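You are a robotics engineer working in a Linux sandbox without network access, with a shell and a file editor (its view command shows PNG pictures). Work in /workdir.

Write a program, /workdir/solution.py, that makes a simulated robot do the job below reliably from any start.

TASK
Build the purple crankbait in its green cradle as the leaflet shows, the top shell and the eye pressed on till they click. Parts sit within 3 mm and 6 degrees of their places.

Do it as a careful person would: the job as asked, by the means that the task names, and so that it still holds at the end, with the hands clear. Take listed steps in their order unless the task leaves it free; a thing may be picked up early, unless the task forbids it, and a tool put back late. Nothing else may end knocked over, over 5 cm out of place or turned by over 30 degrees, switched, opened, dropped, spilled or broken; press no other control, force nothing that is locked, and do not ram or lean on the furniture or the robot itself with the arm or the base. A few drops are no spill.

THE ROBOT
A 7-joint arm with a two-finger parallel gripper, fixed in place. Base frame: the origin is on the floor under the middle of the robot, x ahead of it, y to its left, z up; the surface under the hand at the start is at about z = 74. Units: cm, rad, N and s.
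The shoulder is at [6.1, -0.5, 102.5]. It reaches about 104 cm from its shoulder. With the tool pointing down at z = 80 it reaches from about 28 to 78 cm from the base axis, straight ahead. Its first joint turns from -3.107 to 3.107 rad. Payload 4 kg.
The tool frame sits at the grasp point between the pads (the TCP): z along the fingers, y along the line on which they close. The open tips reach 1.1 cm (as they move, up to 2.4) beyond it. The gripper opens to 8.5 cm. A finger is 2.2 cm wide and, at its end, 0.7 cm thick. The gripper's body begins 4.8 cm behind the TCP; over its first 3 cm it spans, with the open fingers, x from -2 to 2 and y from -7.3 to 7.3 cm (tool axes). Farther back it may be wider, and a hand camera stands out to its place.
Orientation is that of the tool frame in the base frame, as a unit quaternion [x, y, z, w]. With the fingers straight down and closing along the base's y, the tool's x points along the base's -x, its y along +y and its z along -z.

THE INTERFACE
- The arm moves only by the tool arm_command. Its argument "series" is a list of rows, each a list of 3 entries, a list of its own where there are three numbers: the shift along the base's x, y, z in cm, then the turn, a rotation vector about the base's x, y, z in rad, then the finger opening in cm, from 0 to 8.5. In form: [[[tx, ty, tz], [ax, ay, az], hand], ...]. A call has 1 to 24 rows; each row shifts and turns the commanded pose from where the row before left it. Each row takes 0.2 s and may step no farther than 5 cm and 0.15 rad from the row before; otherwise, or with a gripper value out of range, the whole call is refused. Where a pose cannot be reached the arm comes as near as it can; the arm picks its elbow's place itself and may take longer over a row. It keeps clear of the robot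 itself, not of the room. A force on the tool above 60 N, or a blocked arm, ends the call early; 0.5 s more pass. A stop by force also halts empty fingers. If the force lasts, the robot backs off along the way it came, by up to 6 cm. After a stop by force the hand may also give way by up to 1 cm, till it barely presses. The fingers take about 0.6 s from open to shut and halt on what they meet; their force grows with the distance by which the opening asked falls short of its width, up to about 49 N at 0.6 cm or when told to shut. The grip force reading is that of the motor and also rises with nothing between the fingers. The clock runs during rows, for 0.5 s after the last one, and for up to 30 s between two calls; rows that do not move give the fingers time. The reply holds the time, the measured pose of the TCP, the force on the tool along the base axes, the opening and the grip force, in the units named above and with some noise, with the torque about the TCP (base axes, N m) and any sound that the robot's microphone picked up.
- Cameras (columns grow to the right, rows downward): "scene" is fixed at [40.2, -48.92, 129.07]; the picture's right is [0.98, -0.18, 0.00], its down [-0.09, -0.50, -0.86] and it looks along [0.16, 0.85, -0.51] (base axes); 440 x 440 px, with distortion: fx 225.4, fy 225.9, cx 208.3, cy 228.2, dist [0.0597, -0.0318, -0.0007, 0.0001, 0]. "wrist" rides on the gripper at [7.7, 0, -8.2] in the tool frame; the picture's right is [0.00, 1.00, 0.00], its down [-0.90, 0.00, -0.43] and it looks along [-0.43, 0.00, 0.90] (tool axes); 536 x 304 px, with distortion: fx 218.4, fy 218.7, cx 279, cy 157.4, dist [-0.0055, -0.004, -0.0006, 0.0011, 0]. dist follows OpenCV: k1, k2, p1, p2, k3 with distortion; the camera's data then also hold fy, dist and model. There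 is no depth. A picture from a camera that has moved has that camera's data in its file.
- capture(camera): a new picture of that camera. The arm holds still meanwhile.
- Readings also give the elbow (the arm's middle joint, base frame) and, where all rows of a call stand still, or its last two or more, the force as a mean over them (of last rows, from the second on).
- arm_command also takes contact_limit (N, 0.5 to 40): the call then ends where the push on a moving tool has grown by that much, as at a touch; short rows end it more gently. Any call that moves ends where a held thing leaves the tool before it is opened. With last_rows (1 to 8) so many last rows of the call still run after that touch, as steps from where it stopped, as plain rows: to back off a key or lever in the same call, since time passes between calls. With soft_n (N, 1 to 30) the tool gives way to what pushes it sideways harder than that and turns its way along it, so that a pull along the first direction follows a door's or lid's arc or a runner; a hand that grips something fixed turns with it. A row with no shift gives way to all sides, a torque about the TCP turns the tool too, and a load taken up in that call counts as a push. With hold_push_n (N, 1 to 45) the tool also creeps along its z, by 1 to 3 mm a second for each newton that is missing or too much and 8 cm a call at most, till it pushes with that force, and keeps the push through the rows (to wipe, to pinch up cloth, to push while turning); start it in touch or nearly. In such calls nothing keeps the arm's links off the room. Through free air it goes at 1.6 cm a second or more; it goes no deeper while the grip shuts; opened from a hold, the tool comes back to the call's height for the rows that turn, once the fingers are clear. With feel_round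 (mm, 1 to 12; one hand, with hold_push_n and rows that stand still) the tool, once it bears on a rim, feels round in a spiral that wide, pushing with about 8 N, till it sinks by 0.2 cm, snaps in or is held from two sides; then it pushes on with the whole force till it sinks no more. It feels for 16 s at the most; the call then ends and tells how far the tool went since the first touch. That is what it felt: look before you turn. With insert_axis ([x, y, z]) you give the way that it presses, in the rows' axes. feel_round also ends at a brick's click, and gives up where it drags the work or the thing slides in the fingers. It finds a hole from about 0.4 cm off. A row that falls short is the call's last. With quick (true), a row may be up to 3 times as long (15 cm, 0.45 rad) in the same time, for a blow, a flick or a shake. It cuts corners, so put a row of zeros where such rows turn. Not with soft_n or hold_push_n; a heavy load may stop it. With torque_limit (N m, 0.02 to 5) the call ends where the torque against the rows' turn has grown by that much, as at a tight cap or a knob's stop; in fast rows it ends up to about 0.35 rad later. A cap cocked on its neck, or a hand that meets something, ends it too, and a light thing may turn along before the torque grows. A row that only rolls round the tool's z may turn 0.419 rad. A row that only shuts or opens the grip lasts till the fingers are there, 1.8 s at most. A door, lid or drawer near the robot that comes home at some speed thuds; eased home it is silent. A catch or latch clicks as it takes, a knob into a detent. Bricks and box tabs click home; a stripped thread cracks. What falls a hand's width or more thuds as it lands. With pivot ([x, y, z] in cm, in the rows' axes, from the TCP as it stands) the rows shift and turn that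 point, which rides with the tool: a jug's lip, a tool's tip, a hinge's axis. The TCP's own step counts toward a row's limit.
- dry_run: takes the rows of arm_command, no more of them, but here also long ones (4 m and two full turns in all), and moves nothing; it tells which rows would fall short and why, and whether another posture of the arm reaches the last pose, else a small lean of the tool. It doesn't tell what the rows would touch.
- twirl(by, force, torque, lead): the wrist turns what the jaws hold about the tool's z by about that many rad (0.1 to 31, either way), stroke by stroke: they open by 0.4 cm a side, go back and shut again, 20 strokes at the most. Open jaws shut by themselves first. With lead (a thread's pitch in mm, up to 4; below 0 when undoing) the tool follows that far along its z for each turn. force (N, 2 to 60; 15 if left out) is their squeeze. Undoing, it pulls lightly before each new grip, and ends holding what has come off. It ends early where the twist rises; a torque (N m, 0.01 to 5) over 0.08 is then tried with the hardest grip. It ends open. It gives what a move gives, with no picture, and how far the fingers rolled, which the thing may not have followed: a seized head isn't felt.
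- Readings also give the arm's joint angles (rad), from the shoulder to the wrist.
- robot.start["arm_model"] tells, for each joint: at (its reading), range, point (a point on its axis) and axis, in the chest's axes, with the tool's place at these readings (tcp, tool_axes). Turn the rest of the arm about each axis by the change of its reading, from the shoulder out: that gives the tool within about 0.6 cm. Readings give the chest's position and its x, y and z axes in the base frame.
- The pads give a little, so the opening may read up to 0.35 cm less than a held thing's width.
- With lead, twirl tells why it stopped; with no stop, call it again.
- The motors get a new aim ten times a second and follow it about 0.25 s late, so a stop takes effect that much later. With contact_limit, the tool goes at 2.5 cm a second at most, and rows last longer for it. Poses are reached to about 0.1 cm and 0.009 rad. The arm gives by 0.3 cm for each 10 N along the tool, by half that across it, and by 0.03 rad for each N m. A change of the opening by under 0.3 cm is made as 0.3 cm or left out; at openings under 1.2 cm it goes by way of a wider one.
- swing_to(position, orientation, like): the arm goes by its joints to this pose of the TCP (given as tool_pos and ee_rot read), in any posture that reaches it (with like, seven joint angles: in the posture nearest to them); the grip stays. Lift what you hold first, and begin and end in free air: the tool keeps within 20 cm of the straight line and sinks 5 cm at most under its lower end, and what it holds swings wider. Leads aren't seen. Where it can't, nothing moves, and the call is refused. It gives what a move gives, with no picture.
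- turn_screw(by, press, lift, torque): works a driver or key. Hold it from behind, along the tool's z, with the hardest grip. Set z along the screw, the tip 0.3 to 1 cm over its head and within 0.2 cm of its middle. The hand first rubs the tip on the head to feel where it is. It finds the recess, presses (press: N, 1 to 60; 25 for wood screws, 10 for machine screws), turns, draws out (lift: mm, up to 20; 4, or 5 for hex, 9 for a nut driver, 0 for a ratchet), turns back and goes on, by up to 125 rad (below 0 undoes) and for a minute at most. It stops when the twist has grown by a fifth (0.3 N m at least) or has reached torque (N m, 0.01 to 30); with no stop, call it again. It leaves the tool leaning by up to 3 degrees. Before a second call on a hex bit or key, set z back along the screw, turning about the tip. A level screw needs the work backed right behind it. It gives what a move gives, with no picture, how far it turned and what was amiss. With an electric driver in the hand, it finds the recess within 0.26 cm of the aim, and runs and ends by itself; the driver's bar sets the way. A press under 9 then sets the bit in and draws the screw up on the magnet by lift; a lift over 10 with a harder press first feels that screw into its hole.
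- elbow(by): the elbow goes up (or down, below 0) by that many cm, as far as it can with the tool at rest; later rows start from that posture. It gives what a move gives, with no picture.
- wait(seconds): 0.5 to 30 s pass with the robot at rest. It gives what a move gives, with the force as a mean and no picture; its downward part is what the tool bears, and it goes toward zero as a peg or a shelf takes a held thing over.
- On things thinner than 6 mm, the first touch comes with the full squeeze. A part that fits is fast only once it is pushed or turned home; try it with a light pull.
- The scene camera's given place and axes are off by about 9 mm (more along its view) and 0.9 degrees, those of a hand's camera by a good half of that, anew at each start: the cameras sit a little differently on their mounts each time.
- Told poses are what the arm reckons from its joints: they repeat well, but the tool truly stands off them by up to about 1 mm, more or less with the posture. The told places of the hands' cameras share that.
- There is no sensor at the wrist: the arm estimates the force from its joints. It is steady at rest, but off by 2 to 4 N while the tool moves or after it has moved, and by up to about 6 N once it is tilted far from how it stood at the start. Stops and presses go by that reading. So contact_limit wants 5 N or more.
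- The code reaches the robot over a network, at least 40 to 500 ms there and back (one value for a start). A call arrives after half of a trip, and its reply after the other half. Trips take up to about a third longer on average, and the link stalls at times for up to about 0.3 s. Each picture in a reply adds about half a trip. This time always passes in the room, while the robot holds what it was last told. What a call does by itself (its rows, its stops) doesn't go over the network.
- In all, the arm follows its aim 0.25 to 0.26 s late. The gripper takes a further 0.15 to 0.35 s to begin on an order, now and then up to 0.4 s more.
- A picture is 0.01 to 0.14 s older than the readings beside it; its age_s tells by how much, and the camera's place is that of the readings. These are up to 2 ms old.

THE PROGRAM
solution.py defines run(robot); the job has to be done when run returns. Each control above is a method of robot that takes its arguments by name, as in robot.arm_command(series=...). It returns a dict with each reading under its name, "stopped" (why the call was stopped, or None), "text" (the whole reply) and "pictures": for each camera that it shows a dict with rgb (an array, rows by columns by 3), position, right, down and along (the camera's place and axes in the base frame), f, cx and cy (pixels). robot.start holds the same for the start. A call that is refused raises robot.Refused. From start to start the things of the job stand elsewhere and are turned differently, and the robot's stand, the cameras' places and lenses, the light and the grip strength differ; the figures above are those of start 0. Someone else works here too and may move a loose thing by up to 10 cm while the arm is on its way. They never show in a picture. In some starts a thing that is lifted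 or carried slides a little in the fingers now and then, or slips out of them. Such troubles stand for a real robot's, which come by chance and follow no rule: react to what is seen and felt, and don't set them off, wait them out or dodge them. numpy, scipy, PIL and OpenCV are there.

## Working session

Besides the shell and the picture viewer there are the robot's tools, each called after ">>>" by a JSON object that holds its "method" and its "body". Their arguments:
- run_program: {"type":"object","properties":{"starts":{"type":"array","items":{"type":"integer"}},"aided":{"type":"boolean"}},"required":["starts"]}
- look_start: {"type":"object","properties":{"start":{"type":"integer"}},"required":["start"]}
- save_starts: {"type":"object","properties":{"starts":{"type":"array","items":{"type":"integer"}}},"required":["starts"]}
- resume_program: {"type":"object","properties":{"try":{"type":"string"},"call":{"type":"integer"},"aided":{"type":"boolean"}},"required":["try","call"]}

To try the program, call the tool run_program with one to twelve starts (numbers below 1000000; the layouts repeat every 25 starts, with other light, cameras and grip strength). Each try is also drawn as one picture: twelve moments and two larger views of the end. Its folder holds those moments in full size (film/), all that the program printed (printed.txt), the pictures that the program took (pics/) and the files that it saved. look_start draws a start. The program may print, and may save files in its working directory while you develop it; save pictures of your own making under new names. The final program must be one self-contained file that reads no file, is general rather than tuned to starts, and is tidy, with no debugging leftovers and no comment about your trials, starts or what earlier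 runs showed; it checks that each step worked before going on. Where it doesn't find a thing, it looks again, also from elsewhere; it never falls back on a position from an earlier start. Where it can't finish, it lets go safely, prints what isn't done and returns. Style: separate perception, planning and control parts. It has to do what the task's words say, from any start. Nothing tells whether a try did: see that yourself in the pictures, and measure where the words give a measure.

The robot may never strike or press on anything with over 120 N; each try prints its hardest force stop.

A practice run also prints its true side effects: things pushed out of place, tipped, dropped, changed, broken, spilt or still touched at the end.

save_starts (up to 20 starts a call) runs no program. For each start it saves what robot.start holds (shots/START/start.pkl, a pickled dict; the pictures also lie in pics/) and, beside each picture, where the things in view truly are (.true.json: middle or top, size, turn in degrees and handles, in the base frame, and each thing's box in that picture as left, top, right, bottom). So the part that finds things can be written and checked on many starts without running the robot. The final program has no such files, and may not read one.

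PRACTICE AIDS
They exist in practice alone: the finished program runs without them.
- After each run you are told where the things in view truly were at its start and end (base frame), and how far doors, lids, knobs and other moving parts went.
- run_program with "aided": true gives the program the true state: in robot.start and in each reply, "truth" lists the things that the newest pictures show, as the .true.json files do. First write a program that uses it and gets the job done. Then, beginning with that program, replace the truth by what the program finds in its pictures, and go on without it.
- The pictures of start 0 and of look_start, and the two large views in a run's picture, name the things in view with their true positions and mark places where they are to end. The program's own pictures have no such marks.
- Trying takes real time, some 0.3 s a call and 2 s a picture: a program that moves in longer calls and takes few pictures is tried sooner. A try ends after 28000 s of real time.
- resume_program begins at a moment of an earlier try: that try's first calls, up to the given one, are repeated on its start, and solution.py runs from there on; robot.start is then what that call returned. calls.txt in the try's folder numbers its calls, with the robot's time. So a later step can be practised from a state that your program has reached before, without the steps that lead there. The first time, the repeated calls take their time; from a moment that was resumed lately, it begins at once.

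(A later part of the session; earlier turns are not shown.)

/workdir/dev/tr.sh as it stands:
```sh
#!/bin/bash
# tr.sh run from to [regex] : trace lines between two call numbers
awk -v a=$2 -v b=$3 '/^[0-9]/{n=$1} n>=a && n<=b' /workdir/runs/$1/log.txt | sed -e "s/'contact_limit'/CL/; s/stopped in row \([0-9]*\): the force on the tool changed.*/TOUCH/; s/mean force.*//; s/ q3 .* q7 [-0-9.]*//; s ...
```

```bash
cd /workdir && cat src/65_eyes.py src/45_plan.py
```

```text
class Eyes:
    """Takes the hand camera to where it sees things, and notes in the site where they are."""

    # Places to look at, from a first guess: the turn round the shoulder and the way outward.
    SWEEP = [(0, 0), (0.3, 10), (-0.3, 10), (0, -15), (0.7, 0), (-0.7, 0), (1.2, 0), (-1.2, 0)]
    PART_SWEEP = [(0, 0), (0, -22), (0.4, 0), (-0.4, 0), (0, 20), (0.55, -22), (-0.55, -22), (0.8, 0), (-0.8, 0),
                  (0.35, 20), (-0.35, 20), (1.1, -22), (-1.1, -22), (0.7, 20), (-0.7, 20), (1.2, 0), (-1.2, 0)]

    def __init__(self, robot, arm, site):
        self.robot, self.arm, self.site, self.kinematics = robot, arm, site, arm.kinematics
        self.mount = self.white = None
        self.calibrated = False

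    def look(self):
        picture = self.robot.capture(camera="wrist")["pictures"]["wrist"]
        if self.mount is None:
            self.mount, self.white = self.arm.pose.inverse() * told_camera(picture), white_point(picture)
        return View(picture, self.white, self.arm.pose, self.mount, self.arm.gap)

    def beside(self, point, aside, outward=0.0):
        """The place on the table that is turned round the shoulder and moved outward from a point."""
        return self.kinematics.place(self.kinematics.azimuth(point) + aside,
                                     self.kinematics.radius(point) + outward, TABLE)

    def overview(self, point, height=27):
        """A view of the table round a point, from high up."""
        azimuth, radius = self.kinematics.azimuth(point), self.kinematics.radius(point)
        place = self.kinematics.place(azimuth, np.clip(radius - height / 3, 40, 64), TABLE + height)
        self.arm.go(Pose(place, hand_axes(azimuth, np.interp(radius, [35, 52], [5, 33]) * DEG)))
        return self.look()

    def table_view(self, point):
        """A view of the table between the robot and a point."""
        azimuth = self.kinematics.azimuth(point)
        self.arm.go(Pose(self.kinematics.place(azimuth, 45, TABLE + 25), hand_axes(azimuth, 15 * DEG)))
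        return self.look()

    def close_views(self, point):
        """Views of a point from three sides; where there is no room for that, from three places in front."""
        azimuth, radius = self.kinematics.azimuth(point), self.kinematics.radius(point)
        over = self.kinematics.place(azimuth, max(radius, 33), max(TABLE + 8.8, point[2] + 5.5))
        poses = [Pose(over, hand_axes(azimuth + twist)) for twist in (-2, 0, 2)]
        if self.site.by_leaflet(point) or self.kinematics.spare_reach(poses[0]) < -2:
            over = over - max(6, self.site.by_leaflet(point)) * direction(azimuth)
            poses = [Pose(over + aside * direction(azimuth + np.pi / 2), hand_axes(azimuth, 35 * DEG))
                     for aside in (-7, 0, 7)]
        views = []
        for pose in poses[::-1] if self.arm.joints[6] > 0 else poses:
            pose = self.kinematics.within_reach(pose)
            if views:
                self.arm.travel(pose)
            else:
                self.arm.go(pose)
            views.append(self.look())
        return views

    def calibrate(self):
        """Finds the cradle, and measures on it how the hand camera sits."""
        picture = self.robot.start["pictures"]["scene"]
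        guesses = CRADLE.guesses(View(picture, white_point(picture)), self.kinematics.place(0, 30, TABLE), 80)
        self.find(CRADLE, guesses[0][1].p if guesses else self.beside(self.arm.pose.p, 0, 20))
        cradle = self.site.at[CRADLE]
        azimuth = self.kinematics.azimuth(cradle.p)
        over = self.kinematics.place(azimuth, self.kinematics.radius(cradle.p) - 2, self.arm.SAFE_Z)
        side, views = direction(azimuth + np.pi / 2), [self.look()]
        for shift, twist, pitch in [(-11, 0, 25), (11, 0, 25), (0, 0, 0), (0, 120, 0), (0, -120, 0)]:
            self.arm.go(Pose(over + shift * side, hand_axes(azimuth + twist * DEG, pitch * DEG)))
            views.append(self.look())
        mount, fit = calibrate_mount(views, self.mount, cradle)
        if not fit.good():
            raise Trouble("the views of the cradle do not agree")
        self.mount, self.calibrated = mount, True
        self.site.update(CRADLE, fit.pose)

    def find(self, thing, near):
        """Searches from high up, first near a point, and takes what two views agree on."""
        known = self.site.at.get(thing)
        for aside, outward in self.SWEEP:
            centre = self.beside(near, aside, outward)
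            view = self.overview(centre)
            fits = [thing.fit([view], known)] if known else []
            if not fits or not fits[0].good(0.7):
                fits += thing.candidates(view, centre, thing.search_radius)
            for fit in sorted(fits, key=lambda fit: -fit.merit):
                if fit.good(thing.least_share - 0.05):
                    views = [view, self.overview(self.beside(fit.pose.p, -0.12))]
                    fit = thing.fit(views, fit.pose)
                    if fit.good(thing.least_share) and (thing is not BOARD or self._bears_fittings(views, fit.pose)):
                        return self.site.update(thing, fit.pose)
        raise Trouble(f"the {thing.name} was not found")

    def _bears_fittings(self, views, pose):
        """Tells the fittings board from other boards: it is near its last place, or the fittings are on it."""
        known = self.site.at.get(BOARD)
        if known and known.distance(pose) < 15 and known.angle(pose) < 0.75:
            return True
        return np.median([part.kind.check(views, pose * part.home).score for part in self.site.parts[-5:]]) > 0.12

    def find_shell_board(self, near):
        """Notes where the empty board is, against which a fallen part may have rolled."""
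        views = [self.overview(self.beside(near, aside, -8)) for aside in (0.1, -0.1)]
        fits = [SHELL_BOARD.fit(views, fit.pose) for view in views
                for fit in SHELL_BOARD.candidates(view, near, SHELL_BOARD.search_radius)]
        fits = [fit for fit in fits if fit.good(SHELL_BOARD.least_share) and fit.pose.distance(self.site.at[BOARD]) > 18]
        if fits:
            self.site.update(SHELL_BOARD, max(fits, key=lambda fit: fit.merit).pose)

    def track(self, thing, view, spread=None):
        """Measures a thing anew in a close view. False if it is not where it was."""
        fit = thing.fit([view], self.site.at[thing], 0.6, spread)
        if fit.good(thing.least_share, 25):
            self.site.update(thing, fit.pose)
        return fit.good(thing.least_share, 25)

    def held_shell(self, shell, view, guesses, spread=IN_FINGERS):
        """A held shell's pose in the tool frame. The shell is then hidden in the view."""
        fit = max((shell.fit([view], view.tool * guess, 0.7, spread) for guess in guesses), key=lambda fit: fit.share)
        if not fit.good(0.45, 25):
            raise Trouble(f"the {shell.name} is not seen in the fingers")
        view.hide(fit.pose(shell.solids[0]))
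        return view.tool.inverse() * fit.pose

    def shows_seated(self, kind, pose):
        """Whether close views show a fitting at the pose of its seat."""
        views = self.close_views(pose.p)
        sighting = kind.refine(views, pose, [0.2, 0.2, 0.1, 0.05, 0.05, 0.08])
        if kind is SWIVEL and kind.check(views, pose * Pose.level(0, 0, 0, np.pi)).score > sighting.score:
            return False
        return sighting.score > kind.sure and level_distance(sighting.pose.p, pose.p) < 0.3

    def find_part(self, part):
        """Searches for a fitting that has gone astray, in ever wider circles."""
        best = Sighting(0, None)
        for count, place in enumerate(self._likely_places(part)):
            best = best_first([best] + self._sightings(part, self.close_views(place), place, 4.5, 0.2))[0]
            if best.score > part.kind.sure * (1 if count < 4 else 0.82):
                break
        if best.score < 0.6 * part.kind.sure:
            part.not_at, part.vain_searches = [], part.vain_searches + 1
            raise (Trouble if part.vain_searches < 2 else Hopeless)(f"a {part.kind.name} was not found")
        part.astray, part.dimly_seen = best.pose, best.score < 1.1 * part.kind.sure

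    def _likely_places(self, part):
        """Yields where a part was left, then what wide views suggest, and the lure, on which they show little."""
        last, places = np.r_[part.astray.p[:2], min(part.astray.p[2], TABLE + 4)], []
        yield last
        for aside, outward in self.PART_SWEEP:
            centre = self.beside(last, aside, outward)
            views = [self.overview(self.beside(centre, side), 20) for side in (-0.13, 0.13)]
            for sighting in self._sightings(part, views, centre, 19, 0.3):
                place = sighting.pose.p
                if sighting.score > 0.45 * part.kind.sure and all(level_distance(place, p) > 2 for p in places):
                    places.append(place)
                    yield place
            if aside == outward == 0:
                yield from self.site.at[OPEN_SHELL](box((-6, 0, 6), (0,), (0,)))

    def _sightings(self, part, views, centre, radius, spacing):
        """Where views may show a part within a radius of a centre, the likeliest first."""
        found = part.kind.search(views, self.site.ground(part, centre, radius, spacing))
        found += [part.kind.check(views, pose).favoured() for pose in self.site.made_places(part)
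                  if level_distance(pose.p, centre) < radius]
        return best_first(sighting for sighting in found
                          if self.site.may_be_at(part, sighting.pose.p) and not self.site.sunk(part, sighting.pose))


def grip_pose(tips, width, yaw=0.0, pitch=0.0, roll=0.0):
    """The tool's pose in a thing's frame, the lowest corner of its fingertips level with a point."""
    axes = hand_axes(yaw, pitch, roll)
    sag = FINGER_HALF_WIDTH * abs(axes[2, 0]) + width / 2 * abs(axes[2, 1])
    return Pose(tips + sag * Z - tip_reach(width) * axes[:, 2], axes)


def lowest_tip(tool, gap):
    return tool(box((-FINGER_HALF_WIDTH, FINGER_HALF_WIDTH), (0,), (tip_reach(gap),)))[:, 2].min()


def pitch_of(axes):
    return np.arctan2(axes[2, 0], -axes[2, 2])


class Grip:
    """A way to take a thing.

    tool: the tool's pose in the thing's frame; span: the room that the fingers need; hold: the
    thing's pose in the tool frame once it is gripped; doubts: how many reasons there are why it
    may fail; goal: the pose to which the thing is brought.
    """

    def __init__(self, cost, tool, width, span, hold=None, doubts=0, slack=0.0):
        self.cost, self.tool, self.width, self.span, self.doubts = cost + 25 * doubts, tool, width, span, doubts
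        self.hold, self.slack, self.goal = hold or tool.inverse(), slack, None


def cheapest(grips):
    return min(grips, key=lambda grip: grip.cost, default=None)


class Planner:
    """Chooses grips, places and stances that the arm reaches and in which the hand is clear."""

    SPARE_REACH = 0.8
    SPARE_BEND = 0.12
    LEAST_STRETCH = 33
    HOVER = 3.5
    # Fingertip heights in a shell's frame: for seating it, for just moving it, and the highest that holds.
    SHELL_TIPS = {OPEN_SHELL: (-0.6, -1.0, -0.1), TOP_SHELL: (0.0, -0.4, 0.5)}

    def __init__(self, kinematics, site):
        self.kinematics, self.site = kinematics, site

    def reaches(self, tool):
        kinematics = self.kinematics
        return (min(kinematics.spare_reach(tool.shifted(z * Z)) for z in (0, self.HOVER)) > self.SPARE_REACH
                and kinematics.stretch(tool) > self.LEAST_STRETCH
                and kinematics.spare_bend(tool.shifted(2 * self.HOVER * Z)) > self.SPARE_BEND)

    def strain(self, tool):
        return (abs(self.kinematics.twist(tool)) / np.pi) ** 3 if self.reaches(tool) else np.inf

    def stand_off(self, tool, back=2.0, up=3.5):
        """A stance from which the hand camera sees what lies at a tool pose."""
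        return self.kinematics.within_reach(tool.shifted(Z * up - back * direction(tool.yaw)))

    def stand_aside(self, tool):
        """A stance beside a tool pose, from which the camera sees past a held shell."""
        side = min((tool.R[:, 1], -tool.R[:, 1]), key=lambda side: self.kinematics.radius(tool.p + side))
        return self.stand_off(tool.shifted(6 * side), 3)

    def tips_on(self, spot, current):
        """The tool's pose with its shut fingertips on a spot, as upright and as little turned as may be."""
        for pitch in np.arange(0, 41, 4) * DEG:
            options = [spot * grip_pose(np.sign(lean) * direction(yaw), 0, yaw, lean)
                       for yaw in (0, np.pi) for lean in {pitch, -min(pitch, 0.45)}]
            options = [tool for tool in options if self.reaches(tool)]
            if options:
                return min(options, key=current.angle)
        raise Trouble("the lure is out of reach")

    def shell_grips(self, shell, seat):
        """Grips at several places along a shell, the best first; with a seat, upright ones that reach it."""
        pose, tip_z = self.site.at[shell], self.SHELL_TIPS[shell][seat is None]
        neighbour = self.site.at.get(TOP_SHELL if shell is OPEN_SHELL else OPEN_SHELL)
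        if seat is None:
            leans = box(range(-35, 36, 7), range(-25, 51, 5), range(-6, 7, 3))
        else:
            leans = box((0,), range(-6, 7, 2), (0,))
        best = []
        for x in (-2.8, -1.8, -3.8, -0.6, -4.8, 0.6):
            width, options = 2 * half_width(np.clip(-2.2, x - 1, x + 1)), []
            for skew, pitch, roll in leans * DEG:
                span = width / np.cos(skew) + 2 * FINGER_HALF_WIDTH * abs(np.tan(skew))
                for yaw in (skew, skew + np.pi):
                    tool = grip_pose(np.array([x, 0, tip_z]), width, yaw, pitch, roll)
                    cost = self.strain(pose * tool) + (0 if seat is None else self.strain(seat * tool))
                    if np.isfinite(cost):
                        cost += 0.3 * (x + 2.6) ** 2 + 5 * pitch ** 2 + abs(pitch) + 15 * skew ** 2 + 200 * roll ** 2
                        cost += 10 * self._fingers_over(neighbour.inverse() * pose * tool, span)
                        options.append(Grip(cost, tool, width, span))
            best += [cheapest(options)] if options else []
        return sorted(best, key=lambda grip: grip.cost)

    @staticmethod
    def _fingers_over(tool, span):
        """Whether open fingers, at a pose in a shell's frame, stand over that shell."""
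        sides = np.outer((-1, 1), (span / 2 + 0.3, span / 2 + 1.2)).ravel()
        xs, ys, _ = tool(box((-FINGER_HALF_WIDTH, 0, FINGER_HALF_WIDTH), sides, (tip_reach(span),))).T
        return np.any((abs(xs) < 8.6) & (abs(ys) < half_width(xs.clip(-8.3, 8.3)) + 0.1))

    def seating_grip(self, part, seat):
        """The best grip with which a fitting can be put into a seat, or None."""
        kind, pose, lure = part.kind, self.site.pose_of(part), self.site.at[self.site.lure]
        goals = [seat] if kind in (SWIVEL, LIP) else [seat, seat * Pose.level(0, 0, 0, np.pi)]
        best = None
        for grip in self._clear_grips(part, kind.pinches[:1], kind.alike(pose) if part.astray else [pose]):
            if best is not None and grip.cost > best.cost:
                break
            tool = grip.hold.inverse()
            pitch, entered = pitch_of(tool.R), kind.depth + lowest_tip(tool, grip.width)
            if not -26 * DEG < pitch < 46 * DEG or entered < 0.08:
                continue
            grip.goal = min(goals, key=lambda goal: self.strain(lure * goal * tool))
            grip.cost += self.strain(lure * grip.goal * tool) + 3 * (kind is LIP and tool.R[0, 0] > 0)
            grip.cost += 5 * abs(pitch) + 25 * max(0, min(0.4, 0.4 * kind.depth) - entered)
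            if grip.cost < (np.inf if best is None else best.cost):
                best = grip
        return best

    def turning_grip(self, part):
        """The grip, or None, with which a fitting can be set down most nearly upright; its goal is that turn."""
        pitches = np.arange(-40, 60.1, 0.5) * DEG
        hands = np.array([hand_axes(0, pitch) for pitch in pitches])
        grips = self._clear_grips(part, part.kind.pinches, part.kind.alike(part.astray))
        for grip in grips:
            tips = box((-FINGER_HALF_WIDTH, FINGER_HALF_WIDTH), (0,), (tip_reach(grip.width),))
            fall = (hands[:, 2] @ grip.hold(part.kind.cloud).T).min(1) - (hands[:, 2] @ tips.T).min(1)
            lean = np.arccos((hands[:, 2] @ grip.hold.R[:, 2]).clip(-1, 1))
            costs = 30 * lean + 20 * (lean > 87 * DEG) + 25 * fall.clip(0) + 6 * (pitches - 10 * DEG) ** 2
            grip.cost, grip.goal = grip.cost + costs.min(), Pose(R=hands[costs.argmin()] @ grip.hold.R)
        return cheapest(grips)

    def moving_grip(self, part):
        """Any grip, or None, with which a fitting can be taken out of a tight place; its goal is no turn."""
        grip = cheapest(self._clear_grips(part, part.kind.rough_pinches(part.astray), [part.astray]))
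        if grip is not None:
            grip.goal = Pose(R=part.astray.R)
        return grip

    def _clear_grips(self, part, pinches, poses):
        """All grips for which the hand has room, the best first, on a fitting taken to lie in any of some poses."""
        solids = self.site.obstacles(but=part)
        reliefs = [Relief(solids, poses[0].p, 20).grown(by) for by in (0, 0.25, 0.6)]
        return sorted((grip for pinch in pinches for pose in poses for grip in self._grips(part, pinch, pose, reliefs)),
                      key=lambda grip: grip.cost)

    def _grips(self, part, pinch, pose, reliefs):
        centre, line, width = pose(pinch.centre), pose.R @ pinch.line, pinch.width
        offsets, bites, spans = box(np.arange(-0.9, 0.91, 0.225), pinch.bite - np.arange(3) * 0.1,
                                    (width + 1.3, width + 0.7)).T
        shifts = np.c_[offsets, np.zeros(len(bites)), bites - tip_reach(width)]
        fingers = np.array([fingertip_sweep(width, span) for span in spans]) + shifts[:, None]
        drawbacks = 2.5 * offsets ** 2 + 12 * (bites.max() - bites) + (spans.max() - spans) + 2 * pinch.slack
        failures = sum(pose.distance(tried) < 0.6 and abs(line @ tried.R[:, 1]) > 0.9 for tried in part.failed_grips)
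        to_part = self.site.pose_of(part).inverse()
        for axes in self._hands_along(line):
            middle = Pose(centre - tip_reach(width) * axes[:, 2], axes)
            cost = self.strain(middle) + 5 * abs(pitch_of(axes)) + 5 * abs(axes[2, 1])
            if not np.isfinite(cost) or reliefs[2].clearance(middle(HAND_BODY)) < 0.8:
                continue
            cost += 8 * (part.astray is not None and self.site.overhangs_leaflet(centre, middle(HAND_BODY)))
            room, wide_room = (relief.clearance(centre + fingers @ axes.T) for relief in reliefs[:2])
            costs, tight = cost + drawbacks + 10 * np.maximum(0, 0.1 - room), wide_room < room.clip(None, 0) - 0.05
            for k in np.flatnonzero(room > -0.1):
                tool = Pose(centre + axes @ shifts[k], axes)
                yield Grip(costs[k], to_part * tool, width, spans[k], tool.inverse() * pose,
                           failures + tight[k], pinch.slack)

    @staticmethod
    def _hands_along(line):
        """Tool axes that close along a line, if that is level enough."""
        if abs(line[2]) > 0.42:
            return []
        return [hand_axes(heading(side) + np.pi / 2, pitch * DEG, -np.arcsin(side[2]))
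                for side in (line, -line) for pitch in range(-40, 61, 4)]

    def bare_spot(self, view, near, tool):
        """A level pose on the table, seen to be bare, at which a tool pose in its frame is easily reached."""
        azimuth, relief = self.kinematics.azimuth(near.p), Relief(self.site.obstacles(), near.p, 70, 0.2).grown(1.5)
        patch = box(np.arange(-10.5, 10.6, 0.5), np.arange(-6.5, 6.6, 0.5), (0,))

        def cost(spot):
            pixels = view.project(spot(patch))[None]
            bare = view.shows(pixels) & (sample(view.likeness("table"), pixels) > 0.5)
            bare &= relief.under(spot(patch)) <= TABLE
            there = spot * tool
            return self.strain(there) + 0.3 * there.angle(near) + 0.02 * there.distance(near) + np.sqrt(np.sum(~bare))

        return min((Pose.level(*self.kinematics.place(azimuth + aside, radius, TABLE), azimuth + yaw * DEG)
                    for aside, radius, yaw in box(np.arange(-0.4, 0.41, 0.1), range(38, 66, 4), range(0, 360, 30))),
                   key=cost)
```

```bash
cd /workdir && cat src/37_parts.py src/38_site.py; ls runs | tail -12
```

```text
def placed(points, origins, axes):
    """Points of a shape at many poses at once."""
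    return origins[:, None] + points @ np.swapaxes(axes, -1, -2)


def some_of(points, count):
    return points[np.linspace(0, len(points) - 1, count).astype(int)]


class Feature(Silhouette):
    """A convex piece of a fitting: it has a colour inside and a contour that stands out from any ground.

    It counts in views whose way to the camera has an upward part within the range "seen".
    """

    def __init__(self, cloud, colour, channel, weight, bright=True, seen=(-1, 1)):
        super().__init__(cloud, channel, bright, np.clip(0.09 * np.ptp(cloud, axis=0).max(), 0.1, 0.25))
        self.colour, self.weight, self.seen = colour, weight, seen
        self.core = 0.3 * cloud.mean(0) + 0.7 * some_of(cloud, 16)

    def coloured(self, view, origins, axes):
        """For each pose, how far the inside has its colour, and whether it is in view."""
        pixels = view.project(placed(self.core, origins, axes))
        share = sample(view.likeness(self.colour), pixels).mean(1)
        return np.minimum(1.5 * share, 0.7 + 0.3 * share), view.shows(pixels).mean(1) > 0.7

    def outlined(self, view, origins, axes, typical):
        """For each pose, how far the picture has edges along the contour."""
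        eye = typical.inverse()(view.camera.p)
        if not self.seen[0] <= unit(eye)[2] <= self.seen[1]:
            return 0
        points, tangents, to_dark = self.seen_from(eye)
        _, along, normals = view.project_edge(typical, points, tangents, to_dark)
        pixels = view.project(placed(points, origins, axes))
        du, dv = (sample(image, pixels) for image in view.slopes())
        across, lengthwise = (du * d[:, :1] + dv * d[:, 1:] for d in (normals, along))
        if self.channel == "any":
            across, lengthwise = (np.sqrt(np.mean(d ** 2, -1) + 4 * np.var(d, -1)) for d in (across, lengthwise))
        else:
            across, lengthwise = -across @ CHANNELS[self.channel], abs(lengthwise @ CHANNELS[self.channel])
        return np.mean((across - lengthwise) / (np.hypot(across, lengthwise) + 0.05), 1)


class ShinyBall(Feature):
    """A ball that is told from round hollows and print by the glint near its middle."""

    def coloured(self, view, origins, axes):
        colour, shown = super().coloured(view, origins, axes)
        size = self.cloud.max() * view.focal[0] / ((origins - view.camera.p) @ view.camera.R[:, 2])
        middle, rim = (sample(view.channel("light"), view.project(origins)[:, None] + size[:, None, None] * spots)
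                       for spots in (np.r_[circle(0, 0, 0.15)[::6], circle(0, 0, 0.4)[::3]], circle(0, 0, 0.8)[::2]))
        glint = (middle.max(1) + 10) / (np.quantile(rim, 0.75, axis=1) + 10)
        return colour * (0.4 + 0.6 * ramp(glint, 1.08, 1.3)), shown


class Sighting:
    """A pose at which a fitting may be, with a score from 0 to 1."""

    def __init__(self, score, pose):
        self.score, self.pose = score, pose

    def favoured(self):
        """The same with a higher score, for a pose in which the part is sure to lie still."""
        return Sighting(1.1 * self.score, self.pose)


def best_first(sightings):
    return sorted(sightings, key=lambda sighting: -sighting.score)


class Pinch:
    """Where fingers can hold a fitting: they shut along a line through a centre, their tips a bite beyond it.

    If the fitting turns between them, it may become narrower by the slack.
    """

    def __init__(self, line, width, bite, centre=(0, 0, 0), slack=0.0):
        self.line, self.width, self.bite, self.centre, self.slack = line, width, bite, centre, slack


class Kind:
    """One kind of fitting.

    pinches: the first is the one with which it is seated; depth: how far it enters its seat;
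    axis: the one round which it is symmetric; rests: the ways it may lie, as (lean, headings)
    in degrees; sure: the score above which close views truly show it.
    """

    def __init__(self, name, features, pinches, depth, axis, rests, sure):
        self.name, self.features, self.pinches = name, features, pinches
        self.depth, self.axis, self.sure = depth, axis, sure
        self.cloud = np.vstack([feature.cloud for feature in features])
        self.size = np.ptp(self.cloud, axis=0).max()
        self.rests = [[turn(Z * yaw * DEG) @ turn(lean * DEG) for yaw in yaws] for lean, yaws in rests]

    def scores(self, views, origins, axes, typical):
        """How well views show the part at each of many poses, all turned much like a typical one."""
        main, *others = self.features
        total, seen = 0, 0
        for view in views:
            colour, shown = main.coloured(view, origins, axes)
            shape = main.weight * main.outlined(view, origins, axes, typical)
            for feature in others:
                trust = 0.3 + 0.7 * feature.coloured(view, origins, axes)[0]
                shape = shape + feature.weight * trust * feature.outlined(view, origins, axes, typical)
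            total, seen = total + shown * colour * (0.15 + shape), seen + shown
        return total / np.maximum(seen, 0.6 * len(views))

    def refine(self, views, guess, spread, rounds=9):
        """The best sighting near a guess; spread: shifts along and turns about the base's axes."""
        rng, mean, scatter = np.random.default_rng(0), np.zeros(6), np.eye(6)
        for _ in range(rounds):
            steps = np.vstack([mean, rng.multivariate_normal(mean, scatter, 150)])
            origins, axes = guess.p + (steps * spread)[:, :3], turn((steps * spread)[:, 3:]) @ guess.R
            scores = self.scores(views, origins, axes, Pose(origins[0], axes[0]))
            best = np.argsort(0.004 * np.sum(steps ** 2, axis=1) - scores)[:15]
            mean, scatter = steps[best].mean(0), 0.3 * scatter + 0.7 * np.cov(steps[best].T)
        return Sighting(scores[0], Pose(origins[0], axes[0]))

    def check(self, views, pose):
        """The sighting of a part that is expected at a pose."""
        return self.refine(views, pose, [0.1, 0.1, 0.03, 0.02, 0.02, 0.05], 6)

    def search(self, views, ground, count=3):
        """The best sightings of a part that rests on any of many points."""
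        rough = []
        for rest in self.rests:
            rough += self._resting(views, ground, rest, count)
        level = best_first(self.refine(views, sighting.pose, [0.2, 0.2, 0, 0, 0, 0.2], 6).favoured()
                           for sighting in best_first(rough)[:2 * count + len(self.rests)] if sighting.score > 0.06)
        slack = 0.1 + 0.04 * self.size
        return level + [self.refine(views, sighting.pose, [0.2, 0.2, slack, 0.8 * slack, 0.8 * slack, 0.2])
                        for sighting in level[:4]]

    def _resting(self, views, ground, rest, count):
        """Rough sightings for one way of lying: two headings at each of the best separate places."""
        origins = ground - Z * (self.cloud @ rest[0].T)[:, 2].min()
        colour = np.max([self.features[0].coloured(view, origins, rest[0])[0] for view in views], 0)
        keep = np.argsort(-colour)[:min(np.count_nonzero(colour > 0.1), 30000)]
        if not len(keep):
            return []
        origins, found = origins[keep], []
        scores = np.array([self.scores(views, origins, axes, Pose(origins.mean(0), axes)) for axes in rest])
        for _ in range(count):
            near = np.linalg.norm(origins - origins[scores.max(0).argmax()], axis=1) < 1.5
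            for _ in range(min(2, len(rest))):
                r, k = np.unravel_index(np.where(near, scores, -1).argmax(), scores.shape)
                found.append(Sighting(scores[r, k], Pose(origins[k], rest[r])))
                scores[np.ix_((r + np.arange(-3, 4)) % len(rest), near)] = -1
            scores[:, near] = -1
        return found

    def rough_pinches(self, pose):
        """Pinches from all sides between the outermost points of the part, where these face each other."""
        cloud, lines = pose(self.cloud), [direction(yaw * DEG) for yaw in range(0, 180, 10)]
        narrowest = min(np.ptp(cloud @ line) for line in lines)
        for line in lines:
            along = cloud @ line
            a, b = cloud[along < along.min() + 0.1].mean(0), cloud[along > along.max() - 0.1].mean(0)
            centre, width = (a + b) / 2, np.ptp(along)
            if np.linalg.norm(np.cross(b - a, line)) < min(1.5, 0.6 * width):
                bite = np.clip(centre[2] - cloud[:, 2].min() - 0.1, 0.2, 0.4)
                yield Pinch(line @ pose.R, width, bite, pose.inverse()(centre), width - narrowest)

    def alike(self, pose):
        """The poses that the part's symmetry makes equal to one, with y as level as it can be."""
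        if self.axis is None:
            return [pose, pose.nudged(np.r_[0, 0, 0, np.pi * X])]
        axis = Z if self is BALL else pose.R @ self.axis
        if abs(axis[2]) > 0.95:
            axis, sides = Z * np.sign(axis[2]), [direction(yaw * DEG) for yaw in ROUND]
        else:
            sides = [unit(np.cross(up, axis)) for up in (Z, -Z)]
        own = np.array([self.axis, Y, np.cross(self.axis, Y)])
        return [Pose(pose.p, np.c_[axis, side, np.cross(axis, side)] @ own) for side in sides]


ROUND = range(0, 360, 15)
BALLAST = Kind("ballast", [Feature(BALLAST_BODY, "lead", "any", 1.0)],
               [Pinch(Y, 1.1, 0.3)], depth=0.55, axis=X, rests=[(0 * Y, ROUND[:12]), (90 * Y, [0])], sure=0.47)
BALL = Kind("rattle ball", [ShinyBall(BALL_BODY, "steel", "any", 0.6), Feature(0.6 * BALL_BODY, "steel", "light", 0.5)],
            [Pinch(Y, 1.2, 0.35)], depth=0.6, axis=Z, rests=[(0 * Y, [0])], sure=0.42)
SWIVEL = Kind("swivel", [Feature(SWIVEL_BARREL, "brass", "yellow", 0.55), Feature(SWIVEL_SHANK, "steel", "any", 0.2),
                         Feature(SWIVEL_RING, "steel", "any", 0.25)],
              [Pinch(Y, 0.9, 0.25)], depth=0.45, axis=X, rests=[(0 * Y, ROUND)], sure=0.4)
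LIP = Kind("diving lip", [Feature(LIP_BLADE, "lime", "lime", 0.7), Feature(LIP_TAB, "lime", "lime", 0.3)],
           [Pinch(Y, 0.3, 0.0), Pinch(X, 6.4, 0.2, (-0.7, 0, 0))],
           depth=0.8, axis=None, rests=[(roll * X, ROUND) for roll in (0, 90, 45, -45)], sure=0.45)
EYE = Kind("eye", [Feature(EYE_HEAD, "red", "red", 0.6), Feature(EYE_PEG, "steel", "any", 0.3, seen=(-1, 0.5)),
                   Feature(EYE_PUPIL, "black", "red", 0.3, False, (0.3, 1))],
           [Pinch(Y, 1.3, 0.22, (0, 0, 0.12))], depth=0.6, axis=Z,
           rests=[(0 * Y, [0]), (49 * Y, ROUND), (90 * Y, ROUND), (180 * Y, [0])], sure=0.33)
GREY_KINDS = (BALLAST, BALL)

# Where the fittings wait on their board, and their seats in the lure, in the leaflet's order.
HOMES = [(kind, Pose.level(*place, np.pi / 2)) for kind, places in
         [(BALLAST, BALLAST_HOMES), (BALL, BALL_HOMES), (SWIVEL, SWIVEL_HOMES), (LIP, LIP_HOMES), (EYE, EYE_HOMES)]
         for place in places]
SEATS = {BALLAST: [Pose.level(x, y, 0) for x, y in BALLAST_POCKETS],
         BALL: [Pose.level(x, y, 0) for x, y in BALL_POCKETS],
         SWIVEL: [Pose.level(x, y, 0, yaw) for x, y, yaw in SWIVEL_POCKETS],
         LIP: [LIP_SLOT * Pose((4.02, 0, 0))],
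         EYE: [Pose((*EYE_HOLE, SHELL_DEPTH))]}


class Part:
    """A fitting. It is at its home on the board, astray where it was last known, or in a seat."""

    def __init__(self, kind, home):
        self.kind, self.home = kind, home
        self.astray = self.seat = None
        self.failed_grips, self.not_at = [], []
        self.attempts = self.vain_searches = 0
        self.dimly_seen = False

    def note_miss(self, place, axes):
        """Notes a grip that failed. If that happens again where the part is only dimly seen, it is not there."""
        self.failed_grips.append(Pose(place, axes))
        if self.dimly_seen and sum(level_distance(place, grip.p) < 0.4 for grip in self.failed_grips) > 1:
            self.not_at.append(place)


class Relief:
    """The height of the table and of convex solids on it, round a centre."""

    def __init__(self, solids, centre, radius, cell=0.05):
        self.origin, self.cell = centre[:2] - radius, cell
        self.heights = np.full([int(2 * radius / cell) + 1] * 2, TABLE, np.float32)
        for solid in sorted(solids, key=lambda solid: solid[:, 2].max()):
            cv2.fillConvexPoly(self.heights, cv2.convexHull(self._cells(solid)), float(solid[:, 2].max()))

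    def _cells(self, points):
        return np.round((points[..., :2] - self.origin) / self.cell).astype(np.int32)

    def grown(self, by):
        """Makes all solids wider, and returns the relief."""
        size = 2 * int(round(by / self.cell)) + 1
        self.heights = cv2.dilate(self.heights, cv2.getStructuringElement(cv2.MORPH_ELLIPSE, (size, size)))
        return self

    def under(self, points):
        cells = self._cells(points).clip(0, len(self.heights) - 1)
        return self.heights[cells[..., 1], cells[..., 0]]

    def clearance(self, points):
        """How far the lowest of some points is above the relief."""
        return (points[..., 2] - self.under(points)).min(-1)


class Site:
    """What is known of the work place: where the things are, and how far the job has come."""

    def __init__(self):
        self.at = {}
        self.parts = [Part(kind, home) for kind, home in HOMES]
        self.face_z = None  # the felt height of the open shell's face, once it is in the cradle
        self.top_laid = self.top_pressed = self.eye_pressed = False

    @property
    def shell_seated(self):
        return self.face_z is not None

    @property
    def lure(self):
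        """The shell by which the lure is seen."""
        return TOP_SHELL if self.top_laid else OPEN_SHELL

    def update(self, thing, pose):
        """Notes a thing's pose; what lies under the lure has gone along with it."""
        if thing is self.lure and self.shell_seated:
            pose = Pose.level(*pose.p[:2], self.face_z, pose.yaw)
            self.at[OPEN_SHELL], self.at[CRADLE] = pose, pose * SHELL_IN_CRADLE.inverse()
        self.at[thing] = pose

    def left_at(self, load, point):
        """Notes where a shell or a fitting left the fingers."""
        if isinstance(load, Part):
            load.astray, load.seat, load.not_at = Pose(point), None, []
        else:
            self.at[load] = Pose(np.r_[point[:2], TABLE + load.frame_z], self.at[load].R)

    def top_shell_in_the_way(self):
        """Whether the top shell lies loose on the cradle or on the fittings board."""
        points = self.at[TOP_SHELL](SHELL_DOME)
        plates = [self.at[thing](thing.solids[0]) for thing in (CRADLE, BOARD) if thing in self.at]
        return self.shell_seated and not self.top_laid and np.any(Relief(plates, points[0], 20).under(points) > TABLE)

    def pose_of(self, part):
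        if part.seat is not None:
            return self.at[self.lure] * part.seat
        return part.astray or self.at[BOARD] * part.home

    def free_seats(self, kind):
        return [seat for seat in SEATS[kind] if all(part.seat is not seat for part in self.parts)]

    def fixtures(self):
        """The big things, as convex solids."""
        return [pose(solid) for thing, pose in self.at.items() for solid in thing.solids]

    def obstacles(self, but=None):
        """All known solids, but for one part."""
        return self.fixtures() + [self.pose_of(part)(feature.cloud) for part in self.parts if part is not but
                                  for feature in part.kind.features]

    def ground(self, part, centre, radius, spacing):
        """Points round a centre on which a fallen part may lie."""
        steps = np.arange(-radius, radius, spacing)
        points = centre + box(steps, steps, (0,))
        points[:, 2] = Relief(self.fixtures(), centre, radius).under(points)
        return points[(level_distance(points, centre) < radius) & self.may_be_at(part, points)]

    def may_be_at(self, part, points):
        """Which points are neither ruled out for a part nor taken by one that looks like it."""
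        kinds = GREY_KINDS if part.kind in GREY_KINDS else [part.kind]
        taken = [self.pose_of(other).p for other in self.parts if other.kind in kinds and other.astray is None]
        return np.all([level_distance(points, place) > 0.9 for place in taken + part.not_at], axis=0)

    def sunk(self, part, pose):
        """Whether a part at a pose would be inside of what it lies on, or of the leaflet."""
        cloud = pose(part.kind.cloud)
        floor = Relief(self.fixtures(), pose.p, 6).under(cloud).min()
        return cloud[:, 2].min() < floor - (0.25 if floor < self.face_z - 0.1 else 1.0) or self.by_leaflet(pose.p) > 17

    def made_places(self, part):
        """The poses of the stands and free seats that are made for a part's kind."""
        return ([self.at[BOARD] * home for kind, home in HOMES if kind is part.kind]
                + [self.at[self.lure] * seat for seat in self.free_seats(part.kind)])

    def by_leaflet(self, point):
        """How far a point is into the space behind the cradle, where the leaflet leans."""
        cradle = self.at[CRADLE].p
        behind, aside, _ = Pose.level(*cradle, heading(cradle)).inverse()(point)
        return max(0, behind - 8 + 0.3 * max(0, abs(aside) - 12)) * (abs(aside) < 38)

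    def overhangs_leaflet(self, point, body):
        """Whether a body that works at a point might meet the leaflet, if that stood right behind it."""
        outward = (body - point) @ direction(heading(self.at[CRADLE].p))
        return self.by_leaflet(point) > 0 and np.any(outward > 0.5 * (body[:, 2] - TABLE))

    def undone(self):
        """The steps that are still to do, in words."""
        steps = [("the open shell is not in the cradle", self.shell_seated)]
        steps += [(f"one {part.kind.name} is not in its seat", part.seat is not None) for part in self.parts]
        steps += [("the top shell is not pressed on", self.top_pressed), ("the eye is not pressed in", self.eye_pressed)]
        return [words for words, done in steps if not done]
027_start22
027_start23
027_start24
028_start17
029_start18
029_start20
029_start22
029_start23
029_start25
029_start26
029_start27
029_start28
```

```bash
cd /workdir && cat runs/029_start26/printed.txt | cut -c1-200 | tail -30; dev/tr.sh 029_start26 480 640 '^[a-zA-Z_]' 220 | head -80
```

```text
[108] slip ballast; [225] slip rattle ball; [304] slip swivel; [379] slip swivel; [441] slip swivel; [483] slip swivel; [540] slip swivel; [582] the fingers shut to 0.64 cm on a part 2.90 cm wide; [61
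fit open shell Fit(0.99 228 [53.83 -5.32 77.16] y-73 p0 r0) d[-0.02 -0.11 -0.03 0. -0. -0. ]
track(open shell, ., .) = True 
bring(open shell, ., [0.66 0. 2.25] y180 p0 r180) = [0.66 0. 2.25] y180 p0 r180 
PRINT Trouble: the part slipped out of the fingers
survey()
find(top shell, [62.65 27.55 75.52])
fit top shell Fit(0.96 255 [62.67 27.5 75.28] y67 p-6 r-1) d[-0.01 -0.04 -0.24 -0.01 -0.01 0. ]
fit top shell Fit(0.95 512 [62.64 27.52 75.46] y67 p-7 r-1) d[-0.01 0.03 0.18 0.01 0.01 -0. ]
find(open shell, [53.83 -5.32 77.19])
fit open shell Fit(1.00 289 [53.95 -5.35 77.07] y-73 p-1 r-2) d[ 0.07 0.1 -0.12 -0.04 0.01 0. ]
fit open shell Fit(1.00 578 [53.94 -5.32 77.23] y-73 p-0 r-3) d[-0.03 -0.01 0.16 -0.02 -0. 0. ]
find(fittings board, [ 59.27 -34.47 73.99])
fit fittings board Fit(1.00 209 [ 59.27 -34.43 73.98] y-82 p-0 r-0) d[-0.04 0. -0.01 -0. 0. 0. ]
fit fittings board Fit(0.98 411 [ 59.3 -34.42 74.01] y-82 p-0 r-0) d[-0.01 0.03 0.03 -0. 0. -0. ]
_bears_fittings(., [ 59.3 -34.42 74.01] y-82 p-0 r-0) = True 
find_shell_board([57.06 23.39 74.03])
candidates(., [57.06 23.39 74.03], 25) = Fit(0.70 144 [57.06 23.4 73.98] y-110 p0 r-0) Fit(0.40 140 [48.24 26.68 73.98] y-110 p-0 r0) 
candidates(., [57.06 23.39 74.03], 25) = Fit(0.72 144 [57.81 23.17 74.02] y-110 p0 r0) Fit(0.42 134 [48.2 26.73 74. ] y-110 p-0 r0) 
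seat_fitting(swivel@[51.68 2.35 79.65] y0 p0 r0)
found_in_seat(swivel@[51.68 2.35 79.65] y0 p0 r0)
find_part(swivel@[51.68 2.35 79.65] y0 p0 r0)
_sightings(swivel@[51.68 2.35 79.65] y0 p0 r0, ., [51.68 2.35 78. ], 4.50, 0.20) = S(0.64 [51.97 1.72 77.23] y101 p1 r-0) S(0.62 [51.95 1.72 77.26] y102 p7 r-7) S(0.49 [51.92 1.65 77.64] y101 p0 r0) 
feel([51.99 1.73 77.19] y107 p0 r0) = 0.45 
refine swivel S(0.61 [51.95 1.72 77.23] y102 p4 r0) d[ 0. 0.04 0.04 0.01 -0.06 -0.09]
refine swivel S(0.42 [51.93 1.66 77.2 ] y-74 p-0 r0) d[ 0.05 -0.08 0.01 0. 0. -0.02]
shows_seated(swivel, [51.99 1.73 77.19] y107 p0 r0) = True 
sits_in(swivel, [-7.31 0.2 0. ] y180 p0 r0) = True 
found_in_seat(swivel@[51.68 2.35 79.65] y0 p0 r0) = True [1.1s]
seat_fitting(swivel)
seating_grip(swivel, [-1.09 -1.36 0. ] y-90 p0 r0) = Grip(c0.5 d0 [-0.01 0. 2.15] y-180 p-0 r-180 w0.90 s2.20 hold [-0.01 -0. 2.15] y-180 p-0 r-180) 
fit fittings board Fit(0.82 171 [ 59.24 -34.53 73.91] y-82 p-0 r0) d[ 0.1 -0.08 -0.1 0.01 0. 0. ]
track(fittings board, .) = True 
refine swivel S(0.60 [ 56.59 -33.9 76.46] y8 p1 r0) d[ 0.07 0.01 0. 0. -0.01 -0. ]
take_part(swivel, Grip(c0.5 d0 [-0.01 0. 2.15] y-180 p-0 r-180 w0.90 s2.20 hold [-0.01 -0. 2.15] y-180 p-0 r-180)) = [0.03 0. 2.24] y-180 p0 r-180 
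PRINT DROP swivel [ 56.5 -33.9 83.5]
PRINT Trouble: the part slipped out of the fingers
survey()
find(top shell, [62.64 27.52 75.46])
fit top shell Fit(0.95 255 [62.68 27.55 75.26] y67 p-6 r-1) d[ 0.07 -0.02 -0.19 -0.01 -0.01 0. ]
fit top shell Fit(0.94 512 [62.63 27.56 75.46] y67 p-6 r-1) d[-0.03 0.05 0.2 0.01 0.01 -0. ]
find(open shell, [53.94 -5.32 77.19])
fit open shell Fit(1.00 289 [53.9 -5.32 77.05] y-73 p-0 r-2) d[-0.01 -0.03 -0.14 -0.04 0.01 -0. ]
fit open shell Fit(1.00 578 [53.89 -5.31 77.08] y-73 p-0 r-2) d[-0.01 -0.01 0.03 0. 0. -0. ]
find(fittings board, [ 59.24 -34.53 73.91])
fit fittings board Fit(1.00 209 [ 59.29 -34.51 74.01] y-82 p-0 r0) d[-0.02 0.05 0.1 -0. -0. -0. ]
fit fittings board Fit(0.99 411 [ 59.28 -34.48 73.99] y-82 p-0 r-0) d[-0.03 -0.01 -0.02 -0. -0. 0. ]
_bears_fittings(., [ 59.28 -34.48 73.99] y-82 p-0 r-0) = True 
find_shell_board([57.08 23.42 74. ])
candidates(., [57.08 23.42 74. ], 25) = Fit(0.70 144 [57.07 23.48 74. ] y-110 p-0 r-0) Fit(0.40 140 [48.24 26.75 74.02] y-110 p-0 r-0) 
candidates(., [57.08 23.42 74. ], 25) = Fit(0.71 144 [57.76 23.14 74. ] y-110 p0 r0) Fit(0.29 129 [46.14 27.47 73.95] y-110 p0 r-0) Fit(0.06 140 [55.38 12.5 74. ] y-91 p-0 r0) 
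seat_fitting(swivel@[ 56.53 -33.93 81.04] y0 p0 r0)
found_in_seat(swivel@[ 56.53 -33.93 81.04] y0 p0 r0)
find_part(swivel@[ 56.53 -33.93 81.04] y0 p0 r0)
_sightings(swivel@[ 56.53 -33.93 81.04] y0 p0 r0, ., [ 56.53 -33.93 78. ], 4.50, 0.20) = S(0.60 [ 56.96 -29.63 75.67] y16 p0 r0) S(0.55 [ 56.93 -29.64 75.79] y16 p1 r7) S(0.47 [ 56.91 -29.66 75.67] y-162 p0 r0) 
found_in_seat(swivel@[ 56.53 -33.93 81.04] y0 p0 r0) = False [1.0s]
seating_grip(swivel@[ 56.96 -29.63 75.67] y16 p0 r0, [-1.09 -1.36 0. ] y-90 p0 r0) = Grip(c29.9 d1 [0.43 0. 2.29] y180 p-12 r180 w0.90 s2.20 hold [ 0.43 -0. 2.29] y180 p-12 r180) 
turning_grip(swivel@[ 56.96 -29.63 75.67] y16 p0 r0) = Grip(c29.4 d1 [0.43 0. 2.29] y180 p-12 r180 w0.90 s2.20 hold [ 0.43 -0. 2.29] y180 p-12 r180) 
moving_grip(swivel@[ 56.96 -29.63 75.67] y16 p0 r0) = Grip(c8.6 d0 [0.81 0.03 2.17] y-56 p28 r180 w2.90 s4.20 hold [0.81 0.03 2.17] y-56 p28 r180) 
turn_part(swivel@[ 56.96 -29.63 75.67] y16 p0 r0, Grip(c8.6 d0 [0.81 0.03 2.17] y-56 p28 r180 w2.90 s4.20 hold [0.81 0.03 2.17] y-56 p28 r180))
PRINT Trouble: the fingers shut to 0.64 cm on a part 2.90 cm wide
survey()
find(top shell, [62.63 27.56 75.46])
fit top shell Fit(0.95 255 [62.66 27.52 75.23] y67 p-6 r-1) d[-0. -0.05 -0.24 -0.01 -0.01 0. ]
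fit top shell Fit(0.95 513 [62.61 27.52 75.43] y67 p-7 r-0) d[-0.03 0.05 0.2 0.02 0.01 -0. ]
find(open shell, [53.89 -5.31 77.19])
fit open shell Fit(1.00 289 [53.95 -5.31 77.06] y-73 p-0 r-2) d[ 0.01 0.05 -0.13 -0.03 0. -0. ]
fit open shell Fit(1.00 578 [53.96 -5.31 77.16] y-73 p-0 r-3) d[ 0. 0. 0.1 -0.02 0. 0. ]
find(fittings board, [ 59.28 -34.48 73.99])
fit fittings board Fit(0.56 209 [ 59.22 -35.63 73.99] y-84 p-0 r-0) d[ 1.13 -0.22 -0. -0. -0. -0.03]
candidates(., [ 59.28 -34.48 74. ], 30) = Fit(0.99 209 [ 58.97 -33.41 73.98] y-83 p0 r-0) Fit(0.30 213 [ 69.44 -32.19 74.03] y97 p-0 r-0) Fit(0.28 167 [ 47.84 -34.67 73.99] y-84 p0 r0) 
fit fittings board Fit(0.98 410 [ 58.96 -33.4 73.97] y-83 p-0 r-0) d[-0.01 -0.01 -0.01 -0. 0. 0. ]
_bears_fittings(., [ 58.96 -33.4 73.97] y-83 p-0 r-0) = True 
find_shell_board([57.07 23.45 73.91])
candidates(., [57.07 23.45 73.91], 25) = Fit(0.70 144 [57.06 23.43 73.96] y-110 p0 r0) Fit(0.41 140 [48.24 26.69 73.97] y-110 p0 r-0) 
candidates(., [57.07 23.45 73.91], 25) = Fit(0.71 144 [57.81 23.19 74. ] y-110 p0 r0) Fit(0.43 134 [48.23 26.75 73.98] y-110 p0 r0) Fit(0.06 140 [55.44 12.64 74. ] y-91 p-0 r0) 
seat_fitting(swivel@[ 56.96 -29.63 75.67] y16 p0 r0)
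found_in_seat(swivel@[ 56.96 -29.63 75.67] y16 p0 r0)
find_part(swivel@[ 56.96 -29.63 75.67] y16 p0 r0)
_sightings(swivel@[ 56.96 -29.63 75.67] y16 p0 r0, ., [ 56.96 -29.63 75.67], 4.50, 0.20) = S(0.63 [ 55.94 -29.39 75.64] y-40 p0 r0) S(0.60 [ 55.92 -29.37 75.75] y-39 p4 r0) S(0.46 [ 55.91 -29.37 75.64] y141 p0 r0) [1.3s]
found_in_seat(swivel@[ 56.96 -29.63 75.67] y16 p0 r0) = False [1.4s]
```

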